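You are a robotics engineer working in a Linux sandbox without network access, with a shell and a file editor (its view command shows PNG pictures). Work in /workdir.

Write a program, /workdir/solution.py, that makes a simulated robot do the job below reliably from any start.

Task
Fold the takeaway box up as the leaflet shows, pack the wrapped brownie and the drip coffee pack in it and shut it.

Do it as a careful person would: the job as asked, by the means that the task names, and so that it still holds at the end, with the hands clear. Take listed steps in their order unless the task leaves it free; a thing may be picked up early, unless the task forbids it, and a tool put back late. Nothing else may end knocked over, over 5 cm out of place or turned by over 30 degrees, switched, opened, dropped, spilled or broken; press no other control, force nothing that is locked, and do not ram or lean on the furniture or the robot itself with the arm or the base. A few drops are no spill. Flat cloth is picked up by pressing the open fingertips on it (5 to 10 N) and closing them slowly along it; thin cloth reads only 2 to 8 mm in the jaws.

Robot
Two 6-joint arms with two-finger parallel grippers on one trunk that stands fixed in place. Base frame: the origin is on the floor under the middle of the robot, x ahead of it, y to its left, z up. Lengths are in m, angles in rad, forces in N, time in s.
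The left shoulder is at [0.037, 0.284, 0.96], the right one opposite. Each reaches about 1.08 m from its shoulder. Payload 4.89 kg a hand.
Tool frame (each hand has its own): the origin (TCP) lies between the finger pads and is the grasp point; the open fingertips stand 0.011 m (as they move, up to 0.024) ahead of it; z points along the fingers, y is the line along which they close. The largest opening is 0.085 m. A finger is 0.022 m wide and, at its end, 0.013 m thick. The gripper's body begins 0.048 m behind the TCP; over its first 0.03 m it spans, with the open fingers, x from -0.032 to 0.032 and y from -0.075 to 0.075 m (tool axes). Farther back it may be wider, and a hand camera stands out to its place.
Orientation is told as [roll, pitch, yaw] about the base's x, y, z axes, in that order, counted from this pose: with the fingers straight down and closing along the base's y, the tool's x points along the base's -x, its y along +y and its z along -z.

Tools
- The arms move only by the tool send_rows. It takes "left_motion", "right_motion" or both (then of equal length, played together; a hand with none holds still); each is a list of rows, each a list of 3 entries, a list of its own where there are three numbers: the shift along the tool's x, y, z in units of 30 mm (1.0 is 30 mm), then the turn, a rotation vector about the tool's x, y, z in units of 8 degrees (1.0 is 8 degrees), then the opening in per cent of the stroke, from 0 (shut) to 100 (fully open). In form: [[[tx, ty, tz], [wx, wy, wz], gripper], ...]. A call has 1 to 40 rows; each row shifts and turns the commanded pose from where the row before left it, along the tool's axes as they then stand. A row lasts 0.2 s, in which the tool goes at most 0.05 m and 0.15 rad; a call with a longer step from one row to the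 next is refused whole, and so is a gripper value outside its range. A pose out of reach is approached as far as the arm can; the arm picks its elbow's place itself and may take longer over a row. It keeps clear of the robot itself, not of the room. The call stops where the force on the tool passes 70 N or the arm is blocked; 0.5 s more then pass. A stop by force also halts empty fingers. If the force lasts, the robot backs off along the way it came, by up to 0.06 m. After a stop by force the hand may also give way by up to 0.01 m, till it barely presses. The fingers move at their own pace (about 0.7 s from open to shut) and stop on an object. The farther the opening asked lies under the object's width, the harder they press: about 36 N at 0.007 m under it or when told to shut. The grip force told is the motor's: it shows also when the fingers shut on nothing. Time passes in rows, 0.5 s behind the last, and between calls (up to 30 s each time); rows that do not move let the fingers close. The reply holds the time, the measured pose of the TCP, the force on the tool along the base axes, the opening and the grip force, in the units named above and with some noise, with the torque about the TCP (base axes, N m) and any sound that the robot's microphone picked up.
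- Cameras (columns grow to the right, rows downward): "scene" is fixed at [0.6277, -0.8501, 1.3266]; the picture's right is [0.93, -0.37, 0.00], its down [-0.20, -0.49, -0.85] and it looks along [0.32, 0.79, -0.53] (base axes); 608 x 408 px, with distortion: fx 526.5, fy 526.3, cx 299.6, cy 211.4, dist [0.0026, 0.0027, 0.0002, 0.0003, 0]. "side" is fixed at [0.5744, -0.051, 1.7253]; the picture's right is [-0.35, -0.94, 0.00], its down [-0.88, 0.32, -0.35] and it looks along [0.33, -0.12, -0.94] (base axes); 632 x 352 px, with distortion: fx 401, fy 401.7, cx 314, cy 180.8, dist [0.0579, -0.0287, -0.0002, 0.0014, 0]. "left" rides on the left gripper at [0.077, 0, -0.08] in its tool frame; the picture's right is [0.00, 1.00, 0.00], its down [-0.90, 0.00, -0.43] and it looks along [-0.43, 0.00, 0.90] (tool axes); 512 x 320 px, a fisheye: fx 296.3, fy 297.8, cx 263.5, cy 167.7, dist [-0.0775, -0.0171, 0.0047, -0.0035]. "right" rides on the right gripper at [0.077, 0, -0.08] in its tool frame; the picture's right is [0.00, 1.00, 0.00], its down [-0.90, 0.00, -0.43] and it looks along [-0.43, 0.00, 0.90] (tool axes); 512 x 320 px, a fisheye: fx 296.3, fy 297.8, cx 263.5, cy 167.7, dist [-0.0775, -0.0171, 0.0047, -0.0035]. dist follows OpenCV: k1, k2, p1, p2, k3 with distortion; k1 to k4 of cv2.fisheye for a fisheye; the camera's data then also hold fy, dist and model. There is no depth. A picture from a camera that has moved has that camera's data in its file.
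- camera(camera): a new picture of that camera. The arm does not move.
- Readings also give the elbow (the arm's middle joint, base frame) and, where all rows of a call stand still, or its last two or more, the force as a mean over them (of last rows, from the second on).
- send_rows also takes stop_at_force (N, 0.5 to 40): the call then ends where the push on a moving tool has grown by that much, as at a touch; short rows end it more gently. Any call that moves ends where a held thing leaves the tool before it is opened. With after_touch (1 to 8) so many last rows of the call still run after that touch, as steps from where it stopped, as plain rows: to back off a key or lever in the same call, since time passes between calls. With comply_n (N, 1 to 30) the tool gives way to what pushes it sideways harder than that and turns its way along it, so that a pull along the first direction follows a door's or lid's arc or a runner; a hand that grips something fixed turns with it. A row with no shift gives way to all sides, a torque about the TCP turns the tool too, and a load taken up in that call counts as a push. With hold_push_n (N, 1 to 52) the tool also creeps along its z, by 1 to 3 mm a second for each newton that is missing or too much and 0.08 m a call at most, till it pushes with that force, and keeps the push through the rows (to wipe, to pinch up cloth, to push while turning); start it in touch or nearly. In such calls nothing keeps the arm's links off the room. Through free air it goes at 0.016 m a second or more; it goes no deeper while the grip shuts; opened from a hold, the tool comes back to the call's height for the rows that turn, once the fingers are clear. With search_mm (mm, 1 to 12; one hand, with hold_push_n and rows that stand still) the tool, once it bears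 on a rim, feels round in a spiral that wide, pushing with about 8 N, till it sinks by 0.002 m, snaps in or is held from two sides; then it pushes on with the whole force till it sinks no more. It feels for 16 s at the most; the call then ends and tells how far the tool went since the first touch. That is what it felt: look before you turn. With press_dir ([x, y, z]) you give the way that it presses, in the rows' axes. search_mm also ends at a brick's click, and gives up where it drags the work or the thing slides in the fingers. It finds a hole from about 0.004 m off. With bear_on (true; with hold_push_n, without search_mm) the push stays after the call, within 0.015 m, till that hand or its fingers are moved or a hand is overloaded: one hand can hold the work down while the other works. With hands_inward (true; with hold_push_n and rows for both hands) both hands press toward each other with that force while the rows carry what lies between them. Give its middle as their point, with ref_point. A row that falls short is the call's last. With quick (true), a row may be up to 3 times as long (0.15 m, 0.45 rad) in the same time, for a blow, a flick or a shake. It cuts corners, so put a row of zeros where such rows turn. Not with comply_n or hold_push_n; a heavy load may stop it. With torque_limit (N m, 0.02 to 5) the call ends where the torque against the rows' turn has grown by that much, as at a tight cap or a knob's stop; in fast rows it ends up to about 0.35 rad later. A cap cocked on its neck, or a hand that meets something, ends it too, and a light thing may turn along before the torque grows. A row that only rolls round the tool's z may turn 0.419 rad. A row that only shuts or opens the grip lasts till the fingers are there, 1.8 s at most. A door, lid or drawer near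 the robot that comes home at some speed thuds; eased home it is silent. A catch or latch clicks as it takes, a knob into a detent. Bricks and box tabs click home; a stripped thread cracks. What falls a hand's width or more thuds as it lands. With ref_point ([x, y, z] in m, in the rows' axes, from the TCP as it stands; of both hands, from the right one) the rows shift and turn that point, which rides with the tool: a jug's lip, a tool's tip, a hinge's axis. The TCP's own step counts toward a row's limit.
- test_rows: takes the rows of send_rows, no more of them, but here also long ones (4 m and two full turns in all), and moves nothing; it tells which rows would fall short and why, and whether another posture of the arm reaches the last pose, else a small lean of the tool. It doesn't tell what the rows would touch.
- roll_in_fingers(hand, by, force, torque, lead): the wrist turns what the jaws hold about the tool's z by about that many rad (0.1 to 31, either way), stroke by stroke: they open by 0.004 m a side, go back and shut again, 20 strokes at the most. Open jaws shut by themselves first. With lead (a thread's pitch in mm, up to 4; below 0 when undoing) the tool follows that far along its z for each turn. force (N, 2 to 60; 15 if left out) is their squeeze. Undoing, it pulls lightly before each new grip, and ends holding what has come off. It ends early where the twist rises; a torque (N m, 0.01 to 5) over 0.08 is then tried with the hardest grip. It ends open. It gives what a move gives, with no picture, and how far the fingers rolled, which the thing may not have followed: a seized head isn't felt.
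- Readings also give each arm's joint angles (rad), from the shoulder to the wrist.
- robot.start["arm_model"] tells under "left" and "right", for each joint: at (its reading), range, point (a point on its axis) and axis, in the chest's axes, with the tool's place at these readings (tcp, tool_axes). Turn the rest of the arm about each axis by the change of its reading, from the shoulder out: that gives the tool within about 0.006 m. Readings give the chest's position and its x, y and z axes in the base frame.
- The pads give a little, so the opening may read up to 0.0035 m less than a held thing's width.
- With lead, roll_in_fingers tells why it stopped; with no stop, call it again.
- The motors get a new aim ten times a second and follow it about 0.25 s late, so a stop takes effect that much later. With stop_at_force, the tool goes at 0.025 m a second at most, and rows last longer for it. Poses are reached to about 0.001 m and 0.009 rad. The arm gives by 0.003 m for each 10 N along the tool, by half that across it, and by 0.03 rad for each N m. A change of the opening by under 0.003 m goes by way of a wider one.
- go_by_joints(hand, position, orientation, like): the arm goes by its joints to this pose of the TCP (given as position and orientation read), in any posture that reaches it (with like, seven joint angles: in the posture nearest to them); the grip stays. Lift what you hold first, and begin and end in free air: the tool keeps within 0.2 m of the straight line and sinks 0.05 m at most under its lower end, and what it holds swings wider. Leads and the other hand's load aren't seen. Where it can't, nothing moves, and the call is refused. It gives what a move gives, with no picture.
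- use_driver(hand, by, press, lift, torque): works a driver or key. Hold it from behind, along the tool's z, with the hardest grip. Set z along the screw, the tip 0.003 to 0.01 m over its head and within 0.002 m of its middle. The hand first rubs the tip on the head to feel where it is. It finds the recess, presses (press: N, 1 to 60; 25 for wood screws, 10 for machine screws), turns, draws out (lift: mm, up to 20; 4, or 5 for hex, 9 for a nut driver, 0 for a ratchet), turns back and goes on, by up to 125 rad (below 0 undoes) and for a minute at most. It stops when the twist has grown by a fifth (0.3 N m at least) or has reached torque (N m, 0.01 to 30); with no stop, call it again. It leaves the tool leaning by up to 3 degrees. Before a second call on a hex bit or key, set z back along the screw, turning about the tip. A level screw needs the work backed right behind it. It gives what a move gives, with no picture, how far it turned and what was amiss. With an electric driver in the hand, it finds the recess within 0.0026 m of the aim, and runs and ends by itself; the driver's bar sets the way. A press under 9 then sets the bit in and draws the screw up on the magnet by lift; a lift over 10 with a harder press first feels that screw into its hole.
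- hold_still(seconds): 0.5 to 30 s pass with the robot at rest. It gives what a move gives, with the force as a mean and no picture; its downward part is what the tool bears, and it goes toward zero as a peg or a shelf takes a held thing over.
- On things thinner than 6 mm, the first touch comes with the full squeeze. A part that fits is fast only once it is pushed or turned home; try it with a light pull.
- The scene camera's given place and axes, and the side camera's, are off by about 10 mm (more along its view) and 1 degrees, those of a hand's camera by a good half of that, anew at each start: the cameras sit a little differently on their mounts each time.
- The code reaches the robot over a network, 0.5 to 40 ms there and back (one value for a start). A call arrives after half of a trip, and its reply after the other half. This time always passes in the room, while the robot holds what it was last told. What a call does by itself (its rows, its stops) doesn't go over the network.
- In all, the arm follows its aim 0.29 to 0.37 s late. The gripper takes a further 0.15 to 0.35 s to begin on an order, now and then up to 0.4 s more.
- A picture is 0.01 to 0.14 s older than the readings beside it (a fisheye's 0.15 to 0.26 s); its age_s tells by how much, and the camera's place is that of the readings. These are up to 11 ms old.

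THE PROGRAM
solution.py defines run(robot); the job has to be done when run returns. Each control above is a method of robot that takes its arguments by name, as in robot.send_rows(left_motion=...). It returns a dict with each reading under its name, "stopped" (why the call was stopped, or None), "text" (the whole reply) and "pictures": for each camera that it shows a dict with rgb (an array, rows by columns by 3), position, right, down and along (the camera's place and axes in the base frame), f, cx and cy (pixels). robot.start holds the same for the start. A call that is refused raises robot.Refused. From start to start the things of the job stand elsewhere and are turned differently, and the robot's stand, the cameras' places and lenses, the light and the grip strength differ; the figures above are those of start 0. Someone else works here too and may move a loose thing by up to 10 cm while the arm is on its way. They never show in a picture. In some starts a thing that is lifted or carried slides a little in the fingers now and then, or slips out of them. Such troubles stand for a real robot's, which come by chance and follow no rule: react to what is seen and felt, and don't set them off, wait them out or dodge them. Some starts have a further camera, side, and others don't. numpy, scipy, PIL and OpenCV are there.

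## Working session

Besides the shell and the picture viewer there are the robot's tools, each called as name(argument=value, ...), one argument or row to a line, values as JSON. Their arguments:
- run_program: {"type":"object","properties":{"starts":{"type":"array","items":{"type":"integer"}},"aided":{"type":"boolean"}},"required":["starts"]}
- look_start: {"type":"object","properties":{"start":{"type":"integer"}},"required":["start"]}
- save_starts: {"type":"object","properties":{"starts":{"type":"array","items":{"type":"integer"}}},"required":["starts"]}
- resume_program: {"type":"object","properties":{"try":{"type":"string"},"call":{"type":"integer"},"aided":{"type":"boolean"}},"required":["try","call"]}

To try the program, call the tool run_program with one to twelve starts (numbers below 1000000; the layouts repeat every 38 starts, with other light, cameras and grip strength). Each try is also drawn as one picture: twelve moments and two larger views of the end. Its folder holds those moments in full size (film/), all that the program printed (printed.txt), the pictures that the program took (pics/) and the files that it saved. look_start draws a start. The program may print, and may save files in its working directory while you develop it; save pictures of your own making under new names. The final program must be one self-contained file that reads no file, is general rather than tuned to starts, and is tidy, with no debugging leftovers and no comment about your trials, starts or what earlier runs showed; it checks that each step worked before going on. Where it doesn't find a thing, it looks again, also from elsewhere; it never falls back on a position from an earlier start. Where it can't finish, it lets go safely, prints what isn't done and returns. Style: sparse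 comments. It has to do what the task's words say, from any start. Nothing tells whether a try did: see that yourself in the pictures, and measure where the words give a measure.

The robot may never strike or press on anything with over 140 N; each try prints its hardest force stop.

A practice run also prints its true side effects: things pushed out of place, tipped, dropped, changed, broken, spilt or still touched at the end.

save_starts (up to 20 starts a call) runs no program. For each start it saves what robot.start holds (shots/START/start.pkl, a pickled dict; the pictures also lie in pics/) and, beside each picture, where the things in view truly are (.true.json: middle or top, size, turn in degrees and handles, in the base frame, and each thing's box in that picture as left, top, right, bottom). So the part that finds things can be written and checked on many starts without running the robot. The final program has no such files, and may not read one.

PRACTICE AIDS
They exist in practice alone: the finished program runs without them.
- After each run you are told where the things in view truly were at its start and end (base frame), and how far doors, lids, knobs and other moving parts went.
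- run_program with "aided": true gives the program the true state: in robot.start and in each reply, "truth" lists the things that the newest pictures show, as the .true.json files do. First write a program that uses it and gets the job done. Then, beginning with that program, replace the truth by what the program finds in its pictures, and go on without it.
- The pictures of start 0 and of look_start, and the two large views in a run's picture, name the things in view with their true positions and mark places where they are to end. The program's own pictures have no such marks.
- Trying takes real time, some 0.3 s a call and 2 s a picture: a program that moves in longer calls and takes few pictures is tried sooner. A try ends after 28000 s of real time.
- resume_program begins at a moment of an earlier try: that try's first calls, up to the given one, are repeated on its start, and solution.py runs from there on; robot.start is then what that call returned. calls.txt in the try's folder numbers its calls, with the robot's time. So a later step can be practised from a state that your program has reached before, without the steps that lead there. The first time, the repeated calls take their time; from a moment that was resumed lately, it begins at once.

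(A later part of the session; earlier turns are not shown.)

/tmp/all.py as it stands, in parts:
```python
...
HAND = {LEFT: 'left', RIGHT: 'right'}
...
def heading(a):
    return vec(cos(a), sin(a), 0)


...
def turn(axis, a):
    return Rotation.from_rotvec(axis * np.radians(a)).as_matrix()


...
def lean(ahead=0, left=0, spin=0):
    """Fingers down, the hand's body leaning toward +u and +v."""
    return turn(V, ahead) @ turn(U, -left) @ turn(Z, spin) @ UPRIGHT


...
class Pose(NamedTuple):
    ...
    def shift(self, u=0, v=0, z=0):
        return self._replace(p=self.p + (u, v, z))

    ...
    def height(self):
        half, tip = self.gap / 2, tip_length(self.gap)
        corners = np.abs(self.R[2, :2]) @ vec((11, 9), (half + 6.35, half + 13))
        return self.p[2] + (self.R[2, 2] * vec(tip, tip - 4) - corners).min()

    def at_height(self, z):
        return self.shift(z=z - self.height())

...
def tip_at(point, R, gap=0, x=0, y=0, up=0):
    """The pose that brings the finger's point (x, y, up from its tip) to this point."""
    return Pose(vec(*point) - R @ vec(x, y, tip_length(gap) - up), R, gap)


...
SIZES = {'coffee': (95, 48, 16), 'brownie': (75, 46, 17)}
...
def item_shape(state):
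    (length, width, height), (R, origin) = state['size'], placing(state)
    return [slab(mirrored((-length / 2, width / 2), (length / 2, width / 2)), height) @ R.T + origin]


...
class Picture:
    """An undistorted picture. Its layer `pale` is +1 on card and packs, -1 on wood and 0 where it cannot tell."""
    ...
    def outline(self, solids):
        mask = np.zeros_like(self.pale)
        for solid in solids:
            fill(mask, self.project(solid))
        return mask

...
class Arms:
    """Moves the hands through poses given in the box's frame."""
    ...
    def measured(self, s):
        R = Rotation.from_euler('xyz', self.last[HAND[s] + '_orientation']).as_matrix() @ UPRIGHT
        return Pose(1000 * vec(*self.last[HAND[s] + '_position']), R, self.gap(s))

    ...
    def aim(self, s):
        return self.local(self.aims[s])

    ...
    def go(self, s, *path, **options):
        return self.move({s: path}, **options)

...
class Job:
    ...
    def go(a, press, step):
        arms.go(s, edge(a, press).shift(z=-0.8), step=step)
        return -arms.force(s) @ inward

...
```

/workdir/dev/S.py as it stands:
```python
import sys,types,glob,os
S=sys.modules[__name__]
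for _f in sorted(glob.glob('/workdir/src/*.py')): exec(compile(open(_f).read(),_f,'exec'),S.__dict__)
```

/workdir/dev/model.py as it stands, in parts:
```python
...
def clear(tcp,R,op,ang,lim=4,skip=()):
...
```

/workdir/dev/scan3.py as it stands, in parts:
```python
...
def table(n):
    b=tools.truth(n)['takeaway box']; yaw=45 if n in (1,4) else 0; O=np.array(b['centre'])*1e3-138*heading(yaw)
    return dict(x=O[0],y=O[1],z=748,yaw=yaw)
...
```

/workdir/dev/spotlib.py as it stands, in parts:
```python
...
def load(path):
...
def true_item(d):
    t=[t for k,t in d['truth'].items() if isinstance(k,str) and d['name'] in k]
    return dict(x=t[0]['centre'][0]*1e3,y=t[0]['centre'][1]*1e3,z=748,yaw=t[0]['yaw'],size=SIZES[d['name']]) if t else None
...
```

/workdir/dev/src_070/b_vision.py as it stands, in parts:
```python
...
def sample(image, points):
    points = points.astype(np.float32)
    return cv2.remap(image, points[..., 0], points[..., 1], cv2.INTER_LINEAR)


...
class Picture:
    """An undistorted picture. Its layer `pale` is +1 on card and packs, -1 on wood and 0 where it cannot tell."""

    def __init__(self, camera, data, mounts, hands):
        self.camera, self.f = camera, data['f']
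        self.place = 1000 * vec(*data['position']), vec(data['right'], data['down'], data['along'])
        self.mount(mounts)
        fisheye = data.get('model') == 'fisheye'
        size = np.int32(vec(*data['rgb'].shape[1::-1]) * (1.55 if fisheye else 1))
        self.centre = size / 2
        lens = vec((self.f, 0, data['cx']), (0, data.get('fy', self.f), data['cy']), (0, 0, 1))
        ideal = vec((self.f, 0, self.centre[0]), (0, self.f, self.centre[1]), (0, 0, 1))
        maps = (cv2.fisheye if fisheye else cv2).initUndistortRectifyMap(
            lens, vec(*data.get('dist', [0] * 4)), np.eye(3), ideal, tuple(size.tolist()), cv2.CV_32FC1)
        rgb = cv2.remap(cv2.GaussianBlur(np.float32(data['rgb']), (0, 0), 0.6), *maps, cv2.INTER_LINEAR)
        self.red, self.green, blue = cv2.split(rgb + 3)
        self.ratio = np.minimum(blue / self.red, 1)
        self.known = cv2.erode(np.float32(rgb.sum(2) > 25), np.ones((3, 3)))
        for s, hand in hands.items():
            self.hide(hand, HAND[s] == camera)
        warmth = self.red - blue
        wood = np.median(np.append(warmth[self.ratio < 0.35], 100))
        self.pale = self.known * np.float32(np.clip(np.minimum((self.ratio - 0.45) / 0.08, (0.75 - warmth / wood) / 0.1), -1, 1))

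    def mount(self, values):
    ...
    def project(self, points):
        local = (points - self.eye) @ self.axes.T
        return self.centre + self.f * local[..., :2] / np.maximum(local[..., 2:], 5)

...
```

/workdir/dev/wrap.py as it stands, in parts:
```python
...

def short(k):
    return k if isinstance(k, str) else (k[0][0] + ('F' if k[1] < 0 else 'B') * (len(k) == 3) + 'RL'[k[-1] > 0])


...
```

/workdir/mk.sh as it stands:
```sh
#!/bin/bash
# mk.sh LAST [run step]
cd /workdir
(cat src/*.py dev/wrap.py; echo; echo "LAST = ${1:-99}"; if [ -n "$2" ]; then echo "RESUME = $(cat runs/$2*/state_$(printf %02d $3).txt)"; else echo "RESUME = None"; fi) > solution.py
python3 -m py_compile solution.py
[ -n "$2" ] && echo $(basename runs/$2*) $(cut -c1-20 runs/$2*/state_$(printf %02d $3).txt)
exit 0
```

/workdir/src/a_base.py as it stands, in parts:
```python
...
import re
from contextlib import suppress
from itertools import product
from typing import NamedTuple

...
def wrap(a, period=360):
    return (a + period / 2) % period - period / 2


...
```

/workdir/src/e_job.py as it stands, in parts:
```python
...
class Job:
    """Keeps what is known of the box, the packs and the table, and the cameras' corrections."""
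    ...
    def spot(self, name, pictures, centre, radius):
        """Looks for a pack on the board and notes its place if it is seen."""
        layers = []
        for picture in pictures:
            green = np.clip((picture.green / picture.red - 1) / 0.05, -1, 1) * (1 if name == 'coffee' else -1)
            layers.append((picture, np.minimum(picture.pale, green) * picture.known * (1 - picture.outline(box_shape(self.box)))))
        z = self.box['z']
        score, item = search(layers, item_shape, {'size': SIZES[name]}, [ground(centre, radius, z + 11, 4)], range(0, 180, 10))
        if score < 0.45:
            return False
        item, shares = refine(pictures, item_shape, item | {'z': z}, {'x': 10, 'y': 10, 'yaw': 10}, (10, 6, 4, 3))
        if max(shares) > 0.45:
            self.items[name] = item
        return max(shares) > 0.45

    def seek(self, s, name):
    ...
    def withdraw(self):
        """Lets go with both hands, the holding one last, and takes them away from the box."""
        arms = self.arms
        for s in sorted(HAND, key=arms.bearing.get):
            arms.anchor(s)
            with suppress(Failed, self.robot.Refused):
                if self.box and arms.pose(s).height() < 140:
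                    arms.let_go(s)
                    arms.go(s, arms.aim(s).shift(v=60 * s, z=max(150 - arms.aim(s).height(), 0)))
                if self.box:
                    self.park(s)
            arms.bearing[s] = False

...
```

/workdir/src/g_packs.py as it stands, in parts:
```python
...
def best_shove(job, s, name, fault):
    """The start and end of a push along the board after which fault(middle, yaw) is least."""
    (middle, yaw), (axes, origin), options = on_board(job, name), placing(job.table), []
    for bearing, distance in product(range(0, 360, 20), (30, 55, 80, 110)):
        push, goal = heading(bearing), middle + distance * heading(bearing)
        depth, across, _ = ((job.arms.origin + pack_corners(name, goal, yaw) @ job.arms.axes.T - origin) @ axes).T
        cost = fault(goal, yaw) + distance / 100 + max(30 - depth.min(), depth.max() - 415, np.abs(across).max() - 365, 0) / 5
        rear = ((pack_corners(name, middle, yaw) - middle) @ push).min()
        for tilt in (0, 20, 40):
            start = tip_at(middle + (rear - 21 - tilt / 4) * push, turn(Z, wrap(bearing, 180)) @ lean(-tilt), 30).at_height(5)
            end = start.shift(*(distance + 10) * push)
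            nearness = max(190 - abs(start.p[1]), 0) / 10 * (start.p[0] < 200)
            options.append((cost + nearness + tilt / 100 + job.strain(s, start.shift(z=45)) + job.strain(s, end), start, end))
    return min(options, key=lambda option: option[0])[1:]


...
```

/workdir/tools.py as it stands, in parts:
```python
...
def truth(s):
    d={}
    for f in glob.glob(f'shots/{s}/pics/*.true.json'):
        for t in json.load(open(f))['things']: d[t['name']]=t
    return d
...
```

View /workdir/v/br.png

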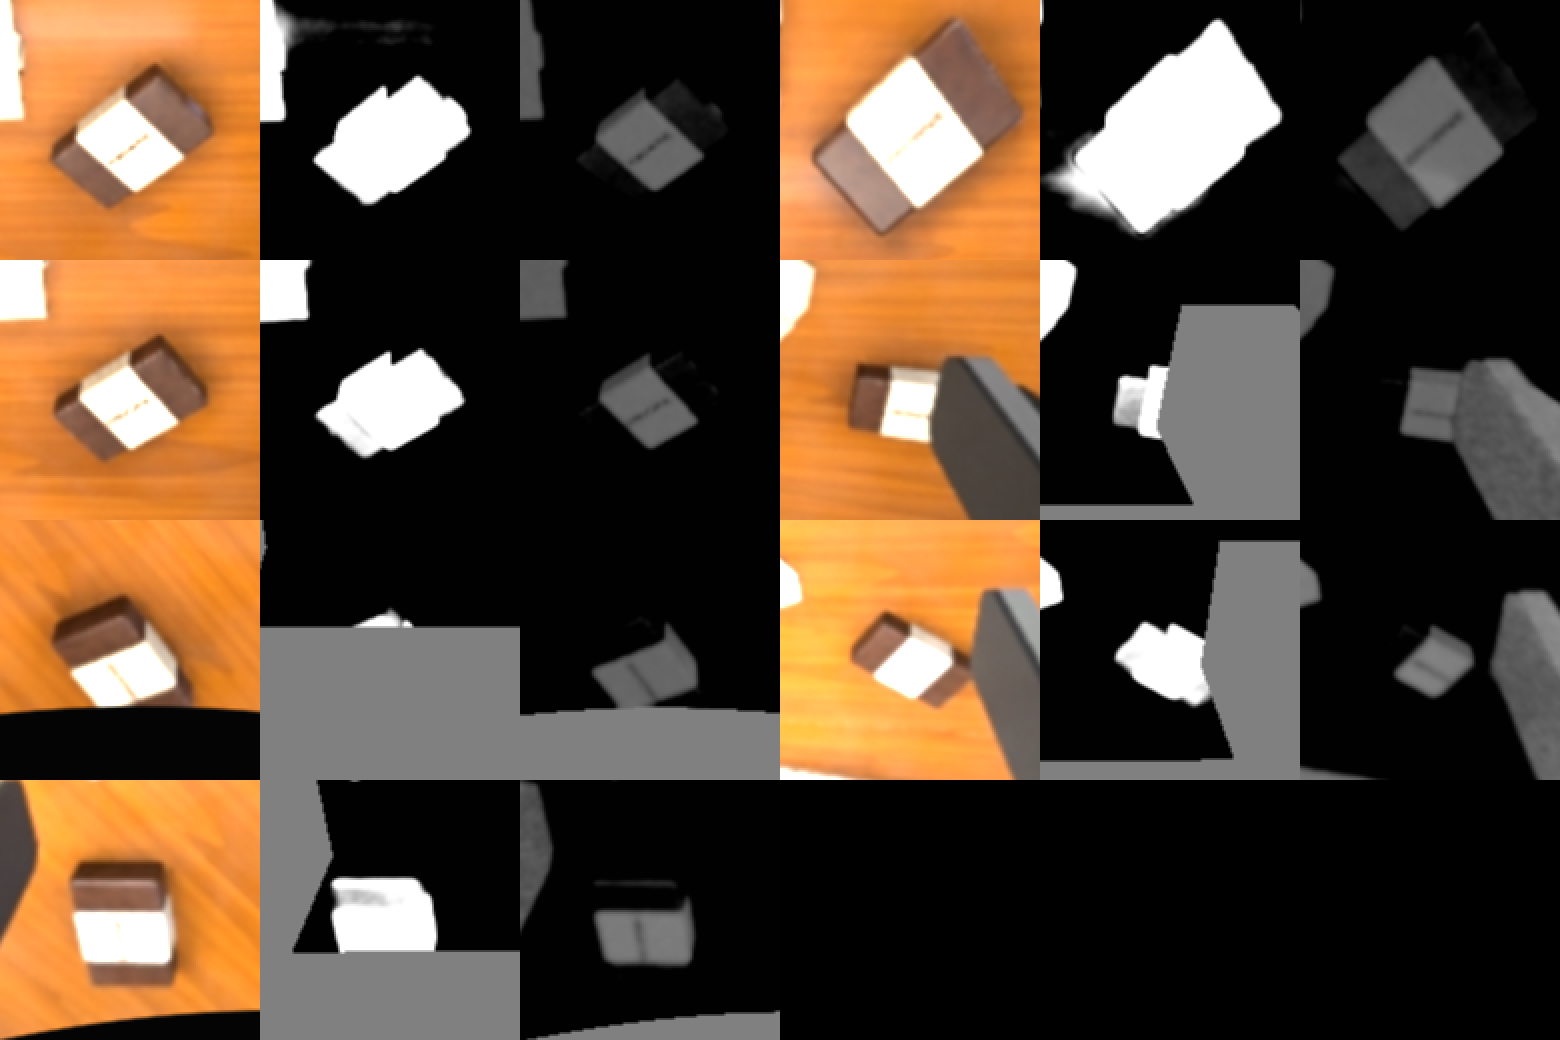

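```bash
cd /workdir; cat > dev/col2.py <<'E'
import sys; sys.path[:0]=['/workdir/dev']
from spotlib import *
def stats(p,t,tag):
    solid=item_shape(t)[0]; full=p.outline([solid]); top=p.outline([solid[4:]]); k=np.ones((5,5))
    ok=p.known>0
    W=(p.red-p.ratio*p.red); w=W/np.median(W[(p.ratio<0.35)&ok]); g=p.green/p.red
    T=(cv2.erode(top,k)>0)&ok; Sd=(cv2.erode(full,np.ones((3,3)))>0)&(cv2.dilate(top,np.ones((3,3)))==0)&ok; Rm=(cv2.dilate(full,np.ones((21,21)))>0)&(cv2.dilate(full,np.ones((7,7)))==0)&ok
    if T.sum()<60: return
    q=lambda a,m,ps:'/'.join(f'{x:.2f}' for x in np.percentile(a[m],ps)) if m.sum()>5 else '-'
    print(f'{tag:28} top r {q(p.ratio,T,(10,50))} w {q(w,T,(50,90))} g {q(g,T,(10,50,90))} | side r {q(p.ratio,Sd,(20,))} w {q(w,Sd,(80,))} | rim r {q(p.ratio,Rm,(50,90))} w {q(w,Rm,(10,50))}')
if __name__=='__main__':
  for name in ('brownie','coffee'):
    for n in range(0,38,2):
        st=pickle.load(open(f'shots/{n}/start.pkl','rb')); T=tools.truth(n); t=[v for k,v in T.items() if name in k][0]
        t=dict(x=t['centre'][0]*1e3,y=t['centre'][1]*1e3,z=748,yaw=t['yaw'],size=SIZES[name]); A=Arms(type('R',(),{'start':st}))
        for c in ('left','right'):
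            stats(Picture(c,st['pictures'][c],{},{s:A.measured(s) for s in HAND}),t,f'{name} {n} {c}')
  for f in sorted(glob.glob('runs/071*/spot_*.pkl'))[::6]:
    d=load(f)
    if true_item(d): stats(d['pictures'][0],true_item(d),f[9:-4])
E
python3 dev/col2.py
```

```text
brownie 0 left               top r 0.47/0.67 w 0.43/0.49 g 0.64/0.83/0.89 | side r 0.21 w 0.89 | rim r 0.19/0.23 w 0.91/1.03
brownie 2 left               top r 0.52/0.80 w 0.27/0.33 g 0.69/0.91/0.98 | side r 0.26 w 0.74 | rim r 0.22/0.27 w 0.90/1.01
brownie 2 right              top r 0.43/0.77 w 0.35/0.46 g 0.64/0.89/0.94 | side r 0.23 w 0.50 | rim r 0.24/0.28 w 0.92/0.99
brownie 6 left               top r 0.46/0.81 w 0.26/0.41 g 0.64/0.90/0.97 | side r 0.23 w 0.94 | rim r 0.23/0.26 w 0.99/1.07
brownie 8 left               top r 0.39/0.68 w 0.32/0.59 g 0.63/0.82/0.96 | side r 0.26 w 0.44 | rim r 0.25/0.28 w 0.64/0.96
brownie 8 right              top r 0.55/0.85 w 0.26/0.35 g 0.70/0.93/0.97 | side r 0.18 w 0.73 | rim r 0.24/0.28 w 0.97/1.11
brownie 10 left              top r 0.65/0.78 w 0.27/0.35 g 0.75/0.86/0.96 | side r 0.33 w 0.35 | rim r 0.33/0.40 w 0.64/0.88
brownie 10 right             top r 0.40/0.79 w 0.28/0.43 g 0.63/0.88/1.00 | side r 0.19 w 1.06 | rim r 0.24/0.32 w 0.97/1.14
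brownie 12 left              top r 0.60/0.77 w 0.29/0.33 g 0.72/0.89/0.95 | side r 0.31 w 0.61 | rim r 0.27/0.33 w 0.87/0.94
brownie 12 right             top r 0.28/0.49 w 0.45/0.93 g 0.59/0.67/0.91 | side r 0.38 w 0.46 | rim r 0.23/0.25 w 0.81/1.00
brownie 14 left              top r 0.37/0.69 w 0.34/0.56 g 0.62/0.79/0.95 | side r 0.27 w 0.47 | rim r 0.27/0.36 w 0.73/0.92
brownie 14 right             top r 0.29/0.59 w 0.39/0.82 g 0.60/0.79/0.99 | side r 0.35 w 0.42 | rim r 0.21/0.24 w 0.92/1.05
brownie 16 left              top r 0.54/0.94 w 0.10/0.39 g 0.69/0.97/1.00 | side r 0.38 w 0.34 | rim r 0.25/0.29 w 0.93/1.05
brownie 18 left              top r 0.34/0.83 w 0.25/0.97 g 0.66/0.91/1.01 | side r 0.40 w 0.47 | rim r 0.29/0.32 w 0.74/1.06
brownie 20 left              top r 0.52/0.85 w 0.19/0.37 g 0.68/0.92/1.00 | side r 0.37 w 0.33 | rim r 0.26/0.29 w 0.90/0.99
brownie 22 left              top r 0.47/0.77 w 0.33/0.36 g 0.65/0.91/0.96 | side r 0.20 w 0.80 | rim r 0.22/0.25 w 0.83/0.97
brownie 22 right             top r 0.55/0.73 w 0.40/0.45 g 0.70/0.87/0.92 | side r 0.12 w 0.75 | rim r 0.27/0.33 w 0.73/0.88
brownie 26 left              top r 0.24/0.85 w 0.25/1.02 g 0.61/0.94/0.98 | side r 0.26 w 0.55 | rim r 0.26/0.28 w 0.84/0.97
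brownie 26 right             top r 0.40/0.64 w 0.34/0.40 g 0.61/0.78/0.98 | side r 0.21 w 1.00 | rim r 0.25/0.32 w 0.84/0.99
brownie 30 right             top r 0.32/0.81 w 0.24/0.67 g 0.62/0.90/0.99 | side r 0.30 w 0.37 | rim r 0.25/0.27 w 0.92/1.00
brownie 32 left              top r 0.52/0.87 w 0.21/0.38 g 0.67/0.93/0.98 | side r 0.31 w 0.34 | rim r 0.23/0.27 w 0.86/0.99
brownie 34 left              top r 0.45/0.77 w 0.32/0.43 g 0.63/0.88/0.97 | side r 0.20 w 0.58 | rim r 0.24/0.27 w 0.90/1.08
brownie 34 right             top r 0.47/0.88 w 0.19/0.55 g 0.67/0.95/1.00 | side r 0.49 w 0.39 | rim r 0.24/0.29 w 0.85/1.02
brownie 36 left              top r 0.51/0.84 w 0.29/0.34 g 0.65/0.92/0.94 | side r 0.30 w 0.37 | rim r 0.23/0.28 w 0.78/0.98
brownie 36 right             top r 0.50/0.80 w 0.28/0.46 g 0.67/0.87/0.94 | side r 0.16 w 0.67 | rim r 0.27/0.32 w 0.79/0.94
coffee 0 left                top r 0.91/0.98 w 0.01/0.06 g 1.12/1.22/1.37 | side r 0.23 w 0.69 | rim r 0.21/0.41 w 0.57/0.94
coffee 2 left                top r 0.40/0.95 w 0.03/0.68 g 0.71/1.18/1.48 | side r 0.26 w 0.89 | rim r 0.24/0.30 w 0.95/1.01
coffee 2 right               top r 0.94/1.00 w 0.00/0.05 g 1.13/1.38/1.77 | side r 0.92 w 0.03 | rim r 0.21/0.24 w 0.90/1.00
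coffee 8 left                top r 0.63/1.00 w 0.00/0.36 g 0.88/1.19/1.32 | side r 0.89 w 0.04 | rim r 0.24/0.28 w 0.72/0.90
coffee 8 right               top r 1.00/1.00 w 0.00/0.00 g 1.19/1.61/1.86 | side r 0.94 w 0.02 | rim r 0.25/0.32 w 0.82/1.00
coffee 10 left               top r 1.00/1.00 w 0.00/0.00 g 1.21/1.29/1.55 | side r 0.32 w 0.56 | rim r 0.22/0.32 w 0.84/1.05
coffee 10 right              top r 0.57/1.00 w 0.00/0.23 g 0.89/1.30/1.51 | side r 0.18 w 1.08 | rim r 0.25/0.87 w 0.25/1.02
coffee 12 left               top r 0.96/1.00 w 0.00/0.02 g 1.17/1.26/1.44 | side r 0.47 w 0.28 | rim r 0.25/0.35 w 0.72/0.89
coffee 12 right              top r 0.92/1.00 w 0.00/0.07 g 1.11/1.27/1.54 | side r 0.60 w 0.18 | rim r 0.21/0.25 w 0.90/0.98
coffee 14 left               top r 0.26/0.89 w 0.04/0.73 g 0.61/1.24/1.53 | side r 0.20 w 1.04 | rim r 0.21/0.23 w 1.01/1.10
coffee 14 right              top r 0.98/1.00 w 0.00/0.02 g 1.16/1.39/1.73 | side r 0.33 w 0.26 | rim r 0.22/0.26 w 0.95/1.04
coffee 16 left               top r 0.79/1.00 w 0.00/0.16 g 1.05/1.26/1.44 | side r 0.43 w 0.40 | rim r 0.25/0.31 w 0.93/0.99
coffee 16 right              top r 0.67/1.00 w 0.00/0.25 g 0.98/1.29/1.63 | side r 1.00 w 0.00 | rim r 0.24/0.28 w 0.85/1.02
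coffee 20 right              top r 0.75/1.00 w 0.00/0.19 g 1.07/1.42/1.85 | side r 0.89 w 0.03 | rim r 0.25/0.31 w 0.81/1.02
coffee 22 left               top r 1.00/1.00 w 0.00/0.00 g 1.21/1.37/1.61 | side r 0.32 w 0.45 | rim r 0.20/0.29 w 0.73/0.88
coffee 22 right              top r 0.91/1.00 w 0.00/0.08 g 1.09/1.32/1.63 | side r 0.29 w 0.61 | rim r 0.20/0.24 w 0.84/1.00
coffee 24 right              top r 1.00/1.00 w 0.00/0.00 g 1.22/1.36/1.67 | side r 1.00 w 0.00 | rim r 0.22/0.27 w 0.75/0.97
coffee 26 left               top r 1.00/1.00 w 0.00/0.00 g 1.21/1.27/1.39 | side r 1.00 w 0.00 | rim r 0.28/0.51 w 0.27/0.78
coffee 26 right              top r 1.00/1.00 w 0.00/0.00 g 1.18/1.53/1.79 | side r 0.27 w 0.79 | rim r 0.23/0.27 w 0.90/1.00
coffee 28 right              top r 0.50/1.00 w 0.00/0.50 g 0.85/1.29/1.68 | side r 1.00 w 0.00 | rim r 0.22/0.27 w 0.73/0.99
coffee 32 right              top r 0.46/1.00 w 0.00/0.56 g 0.77/1.32/1.74 | side r 1.00 w 0.00 | rim r 0.24/0.30 w 0.78/0.99
coffee 34 left               top r 0.75/1.00 w 0.00/0.10 g 1.08/1.31/1.49 | side r 0.18 w 1.01 | rim r 0.22/0.79 w 0.16/0.97
coffee 34 right              top r 0.91/1.00 w 0.00/0.09 g 1.10/1.35/1.62 | side r 0.51 w 0.23 | rim r 0.22/0.25 w 0.98/1.07
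coffee 36 left               top r 1.00/1.00 w 0.00/0.00 g 1.16/1.20/1.25 | side r 1.00 w 0.00 | rim r 0.28/0.70 w 0.22/0.70
coffee 36 right              top r 1.00/1.00 w 0.00/0.00 g 1.16/1.52/1.79 | side r 0.63 w 0.19 | rim r 0.25/0.30 w 0.77/0.93
start12/spot_0012_brownie    top r 0.57/0.72 w 0.29/0.32 g 0.70/0.84/0.95 | side r 0.22 w 0.51 | rim r 0.24/0.32 w 0.83/0.91
start12/spot_0030_brownie    top r 0.51/0.72 w 0.32/0.35 g 0.68/0.86/0.95 | side r 0.23 w 0.49 | rim r 0.24/0.27 w 0.84/0.93
start12/spot_0050_brownie    top r 0.51/0.72 w 0.32/0.36 g 0.67/0.86/0.95 | side r 0.23 w 0.44 | rim r 0.24/0.27 w 0.84/0.93
start12/spot_0070_brownie    top r 0.52/0.73 w 0.31/0.36 g 0.68/0.87/0.95 | side r 0.26 w 0.42 | rim r 0.24/0.27 w 0.84/0.92
start16/spot_0012_coffee     top r 1.00/1.00 w 0.00/0.00 g 1.22/1.32/1.63 | side r 0.60 w 0.21 | rim r 0.22/0.25 w 0.92/0.99
start8/spot_0012_coffee      top r 1.00/1.00 w 0.00/0.00 g 1.20/1.35/1.69 | side r 0.53 w 0.22 | rim r 0.21/0.24 w 0.87/0.94
```

```bash
cd /workdir; python3 - <<'E'
p='/workdir/src/b_vision.py'; s=open(p).read()
s=s.replace('''        warmth = self.red - blue
        wood = np.median(np.append(warmth[self.ratio < 0.35], 100))
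        self.pale = self.known * np.float32(np.clip(np.minimum((self.ratio - 0.45) / 0.08, (0.75 - warmth / wood) / 0.1), -1, 1))
''','''        self.warmth = (self.red - blue) / np.float32(np.median(np.append((self.red - blue)[self.ratio < 0.35], 100)))
        self.pale = self.known * np.clip(np.minimum((self.ratio - 0.45) / 0.08, (0.75 - self.warmth) / 0.1), -1, 1)

    def for_packs(self):
        """A copy whose layers also tell a pack's dark sides from wood."""
        twin = copy(self)
        twin.ratio, twin.pale = 0.8 * (1 - np.clip(self.warmth, 0.3, 1)), self.known * np.clip((0.58 - self.warmth) / 0.1, -1, 1)
        return twin
''')
s=s.replace("Its layer `pale` is +1 on card and packs,","Its layer `pale` is +1 on card,")
open(p,'w').write(s)
p='/workdir/src/a_base.py'; s=open(p).read()
s=s.replace("from contextlib import suppress\n","from contextlib import suppress\nfrom copy import copy\n")
open(p,'w').write(s)
p='/workdir/src/e_job.py'; s=open(p).read()
s=s.replace('''        layers = []
        for picture in pictures:
            green = np.clip((picture.green / picture.red - 1) / 0.05, -1, 1) * (1 if name == 'coffee' else -1)
''','''        pictures, layers = [picture.for_packs() for picture in pictures], []
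        for picture in pictures:
            green = np.clip((picture.green / picture.red - 1.07) / 0.05, -1, 1) * (1 if name == 'coffee' else -1)
''')
open(p,'w').write(s)
E
cat > dev/tspot.py <<'E'
import sys; sys.path[:0]=['/workdir/dev']
from spotlib import *
_s,_r=S.search,S.refine; info={}
def search(*a): r=_s(*a); info['score']=round(float(r[0]),2); return r
def refine(*a): r=_r(*a); info['share']=round(max(r[1]),2); return r
S.search,S.refine=search,refine
for f in sorted(sum((glob.glob(g) for g in sys.argv[1:]),[])):
    d=load(f); j=Job.__new__(Job); j.box=d['box']; j.items={}; info.clear()
    ok=j.spot(d['name'],d['pictures'],d['centre'],d['radius']); t=true_item(d); i=j.items.get(d['name'])
    vis=[round(float(np.mean(sample(p.known,p.project(item_shape(t)[0])[None]))),1) for p in d['pictures']] if t else None
    print(f[5:-4],d['ok'],ok,info,np.round([i['x']-t['x'],i['y']-t['y'],wrap(i['yaw']-t['yaw'],180)]).astype(int).tolist() if i and t else '', 'vis',max(vis) if vis else '')
E
python3 dev/tspot.py 'runs/071*/spot_*.pkl'
```

```text
071_start12/spot_0012_brownie True True {'score': 4.59, 'share': np.float64(0.76)} [1, 1, -2] vis 1.0
071_start12/spot_0012_coffee True True {'score': 2.15, 'share': np.float64(0.88)} [-3, 0, -1] vis 1.0
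071_start12/spot_0016_brownie False True {'score': 0.91, 'share': np.float64(0.67)} [0, 0, 1] vis 1.0
071_start12/spot_0018_brownie True True {'score': 0.86, 'share': np.float64(0.79)} [0, 1, -1] vis 1.0
071_start12/spot_0026_brownie False True {'score': 0.93, 'share': np.float64(0.54)} [0, -1, 1] vis 1.0
071_start12/spot_0028_brownie False True {'score': 0.88, 'share': np.float64(0.82)} [1, 1, 0] vis 1.0
071_start12/spot_0030_brownie False True {'score': 0.95, 'share': np.float64(0.59)} [0, -1, 2] vis 1.0
071_start12/spot_0034_brownie False True {'score': 0.94, 'share': np.float64(0.62)} [1, 0, 1] vis 1.0
071_start12/spot_0036_brownie False True {'score': 0.88, 'share': np.float64(0.8)} [0, 1, 0] vis 1.0
071_start12/spot_0038_brownie False True {'score': 0.95, 'share': np.float64(0.59)} [0, 0, 2] vis 1.0
071_start12/spot_0046_brownie False True {'score': 0.94, 'share': np.float64(0.6)} [0, -1, 0] vis 1.0
071_start12/spot_0048_brownie False True {'score': 0.88, 'share': np.float64(0.82)} [0, 0, 0] vis 1.0
071_start12/spot_0050_brownie False True {'score': 0.95, 'share': np.float64(0.59)} [0, -1, 1] vis 1.0
071_start12/spot_0054_brownie False True {'score': 0.94, 'share': np.float64(0.6)} [0, -1, 1] vis 1.0
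071_start12/spot_0056_brownie False True {'score': 0.88, 'share': np.float64(0.78)} [0, 1, -1] vis 1.0
071_start12/spot_0058_brownie False True {'score': 0.94, 'share': np.float64(0.55)} [-1, -1, 1] vis 1.0
071_start12/spot_0066_brownie False True {'score': 0.94, 'share': np.float64(0.59)} [0, -1, 1] vis 1.0
071_start12/spot_0068_brownie False True {'score': 0.88, 'share': np.float64(0.82)} [0, 1, -1] vis 1.0
071_start12/spot_0070_brownie False True {'score': 0.95, 'share': np.float64(0.61)} [-1, -1, 1] vis 1.0
071_start12/spot_0077_brownie False False {'score': 0.49, 'share': np.float64(0.42)}  vis 0.6
071_start12/spot_0077_coffee False False {'score': 0.0}  vis 0.0
071_start12/spot_0090_brownie False False {'score': 0.48, 'share': np.float64(0.17)}  vis 0.4
071_start12/spot_0090_coffee False False {'score': 0.0}  vis 0.0
071_start12/spot_0097_brownie False False {'score': 0.56, 'share': np.float64(0.14)}  vis 0.6
071_start12/spot_0097_coffee False False {'score': 0.0}  vis 0.0
071_start12/spot_0115_brownie False False {'score': 0.57, 'share': np.float64(0.14)}  vis 0.6
071_start12/spot_0115_coffee False False {'score': 0.0}  vis 0.0
071_start12/spot_0127_brownie False False {'score': 0.56, 'share': np.float64(0.23)}  vis 0.6
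071_start12/spot_0127_coffee False False {'score': 0.0}  vis 0.0
071_start16/spot_0012_brownie True True {'score': 3.0, 'share': np.float64(0.71)} [0, 1, 0] vis 1.0
071_start16/spot_0012_coffee True True {'score': 2.05, 'share': np.float64(0.8)} [0, 2, 0] vis 1.0
071_start16/spot_0019_brownie False True {'score': 0.82, 'share': np.float64(0.63)} [1, 2, 0] vis 1.0
071_start16/spot_0019_coffee False False {'score': 0.33}  vis 0.2
071_start16/spot_0032_brownie False False {'score': 0.42}  vis 0.5
071_start16/spot_0032_coffee False False {'score': 0.0}  vis 0.0
071_start16/spot_0039_brownie False False {'score': 0.42}  vis 0.5
071_start16/spot_0039_coffee False False {'score': 0.0}  vis 0.0
071_start16/spot_0056_brownie False False {'score': 0.23}  vis 0.5
071_start16/spot_0056_coffee False False {'score': 0.0}  vis 0.0
071_start16/spot_0068_brownie False False {'score': 0.2}  vis 0.4
071_start16/spot_0068_coffee False False {'score': 0.0}  vis 0.0
071_start8/spot_0012_brownie False True {'score': 2.43, 'share': np.float64(0.75)} [2, 0, 0] vis 1.0
071_start8/spot_0012_coffee True True {'score': 2.68, 'share': np.float64(0.83)} [-3, 1, -1] vis 1.0
071_start8/spot_0016_coffee True True {'score': 0.82, 'share': np.float64(0.84)} [-1, 0, -1] vis 1.0
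071_start8/spot_0028_coffee False False {'score': 0.01}  vis 0.0
071_start8/spot_0032_coffee True True {'score': 0.81, 'share': np.float64(0.85)} [-1, 0, -1] vis 1.0
```

```bash
cd /workdir; python3 - <<'E'
p='/workdir/src/e_job.py'; s=open(p).read()
s=s.replace('''        if max(shares) > 0.45:
            self.items[name] = item
        return max(shares) > 0.45
''','''        seen = min(score, 0.85) + max(shares) > 1.15
        if seen:
            self.items[name] = item
        return seen
''')
s=s.replace('''                    arms.go(s, arms.aim(s).shift(v=60 * s, z=max(150 - arms.aim(s).height(), 0)))
                if self.box:
''','''                    arms.go(s, arms.aim(s).shift(v=60 * s, z=max(150 - arms.aim(s).height(), 0)))
            with suppress(Failed, self.robot.Refused):
                if self.box:
''')
open(p,'w').write(s)
p='/workdir/src/g_packs.py'; s=open(p).read()
s=s.replace('''        push, goal = heading(bearing), middle + distance * heading(bearing)
''','''        push = heading(bearing + yaw_of_table)
        goal = middle + distance * push
''')
s=s.replace('''    for bearing, distance in product(range(0, 360, 20)''','''    yaw_of_table = job.table['yaw'] - job.box['yaw']
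    for bearing, distance in product(range(0, 360, 20)''')
s=s.replace('''            start = tip_at(middle + (rear - 21 - tilt / 4) * push, turn(Z, wrap(bearing, 180)) @ lean(-tilt), 30).at_height(5)
''','''            R = turn(Z, wrap(bearing, 180) + yaw_of_table) @ lean(-tilt)
            start = tip_at(middle + (rear - 21 - tilt / 4) * push, R, 30).at_height(5)
''')
open(p,'w').write(s)
p='/workdir/dev/wrap.py'; s=open(p).read()
s=s.replace('''def short(k):''','''import builtins
REPORT = open('report.txt', 'w')


def print(*a):
    builtins.print(*a, file=REPORT, flush=True)
    if str(a[0]).startswith(('While', '   with', 'FAILED', 'real')):
        builtins.print(*a)


def short(k):''')
open(p,'w').write(s)
E
grep -n "nearness" -B8 -A3 src/g_packs.py; python3 dev/dry.py 8 1 12 | cut -c1-260
```

```text
38-        goal = middle + distance * push
39-        depth, across, _ = ((job.arms.origin + pack_corners(name, goal, yaw) @ job.arms.axes.T - origin) @ axes).T
40-        cost = fault(goal, yaw) + distance / 100 + max(30 - depth.min(), depth.max() - 415, np.abs(across).max() - 365, 0) / 5
41-        rear = ((pack_corners(name, middle, yaw) - middle) @ push).min()
42-        for tilt in (0, 20, 40):
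43-            R = turn(Z, wrap(bearing, 180) + yaw_of_table) @ lean(-tilt)
44-            start = tip_at(middle + (rear - 21 - tilt / 4) * push, R, 30).at_height(5)
45-            end = start.shift(*(distance + 10) * push)
46:            nearness = max(190 - abs(start.p[1]), 0) / 10 * (start.p[0] < 200)
47:            options.append((cost + nearness + tilt / 100 + job.strain(s, start.shift(z=45)) + job.strain(s, end), start, end))
48-    return min(options, key=lambda option: option[0])[1:]
49-
50-
start 8 8s calls 305 sim 741 shove cof [80, 0] | lift the lid:[118, -60],-14T | fold the flap:[70, 20],-2W
start 1 14s calls 370 sim 857 shove cof [46, -66] | shove bro [-14, 53] | lift the lid:[130, 20],-50T | fold the left ea:[118, -60],10T | fold the right e:[94, 20],-8T | fold the flap:[106, 20],28W | fold the left wi:[118, 0],22W | fold the right w:[106, 60],-
     lift the lid shove:60 (-1,) strain 1.9 clear 111 ('hand', 'elbow')
     swing the lid over press:208 (1,) strain 1.5 clear 367 ('hand', 'w2')
     square the box press:208 (1,) strain 1.5 clear 378 ('hand', 'w2')
start 12 6s calls 304 sim 715 shove bro [55, 0] | lift the lid:[82, -40],-2T | fold the flap:[82, -20],4W
```

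```bash
cd /workdir; ./mk.sh
```

```text
(no output)
```

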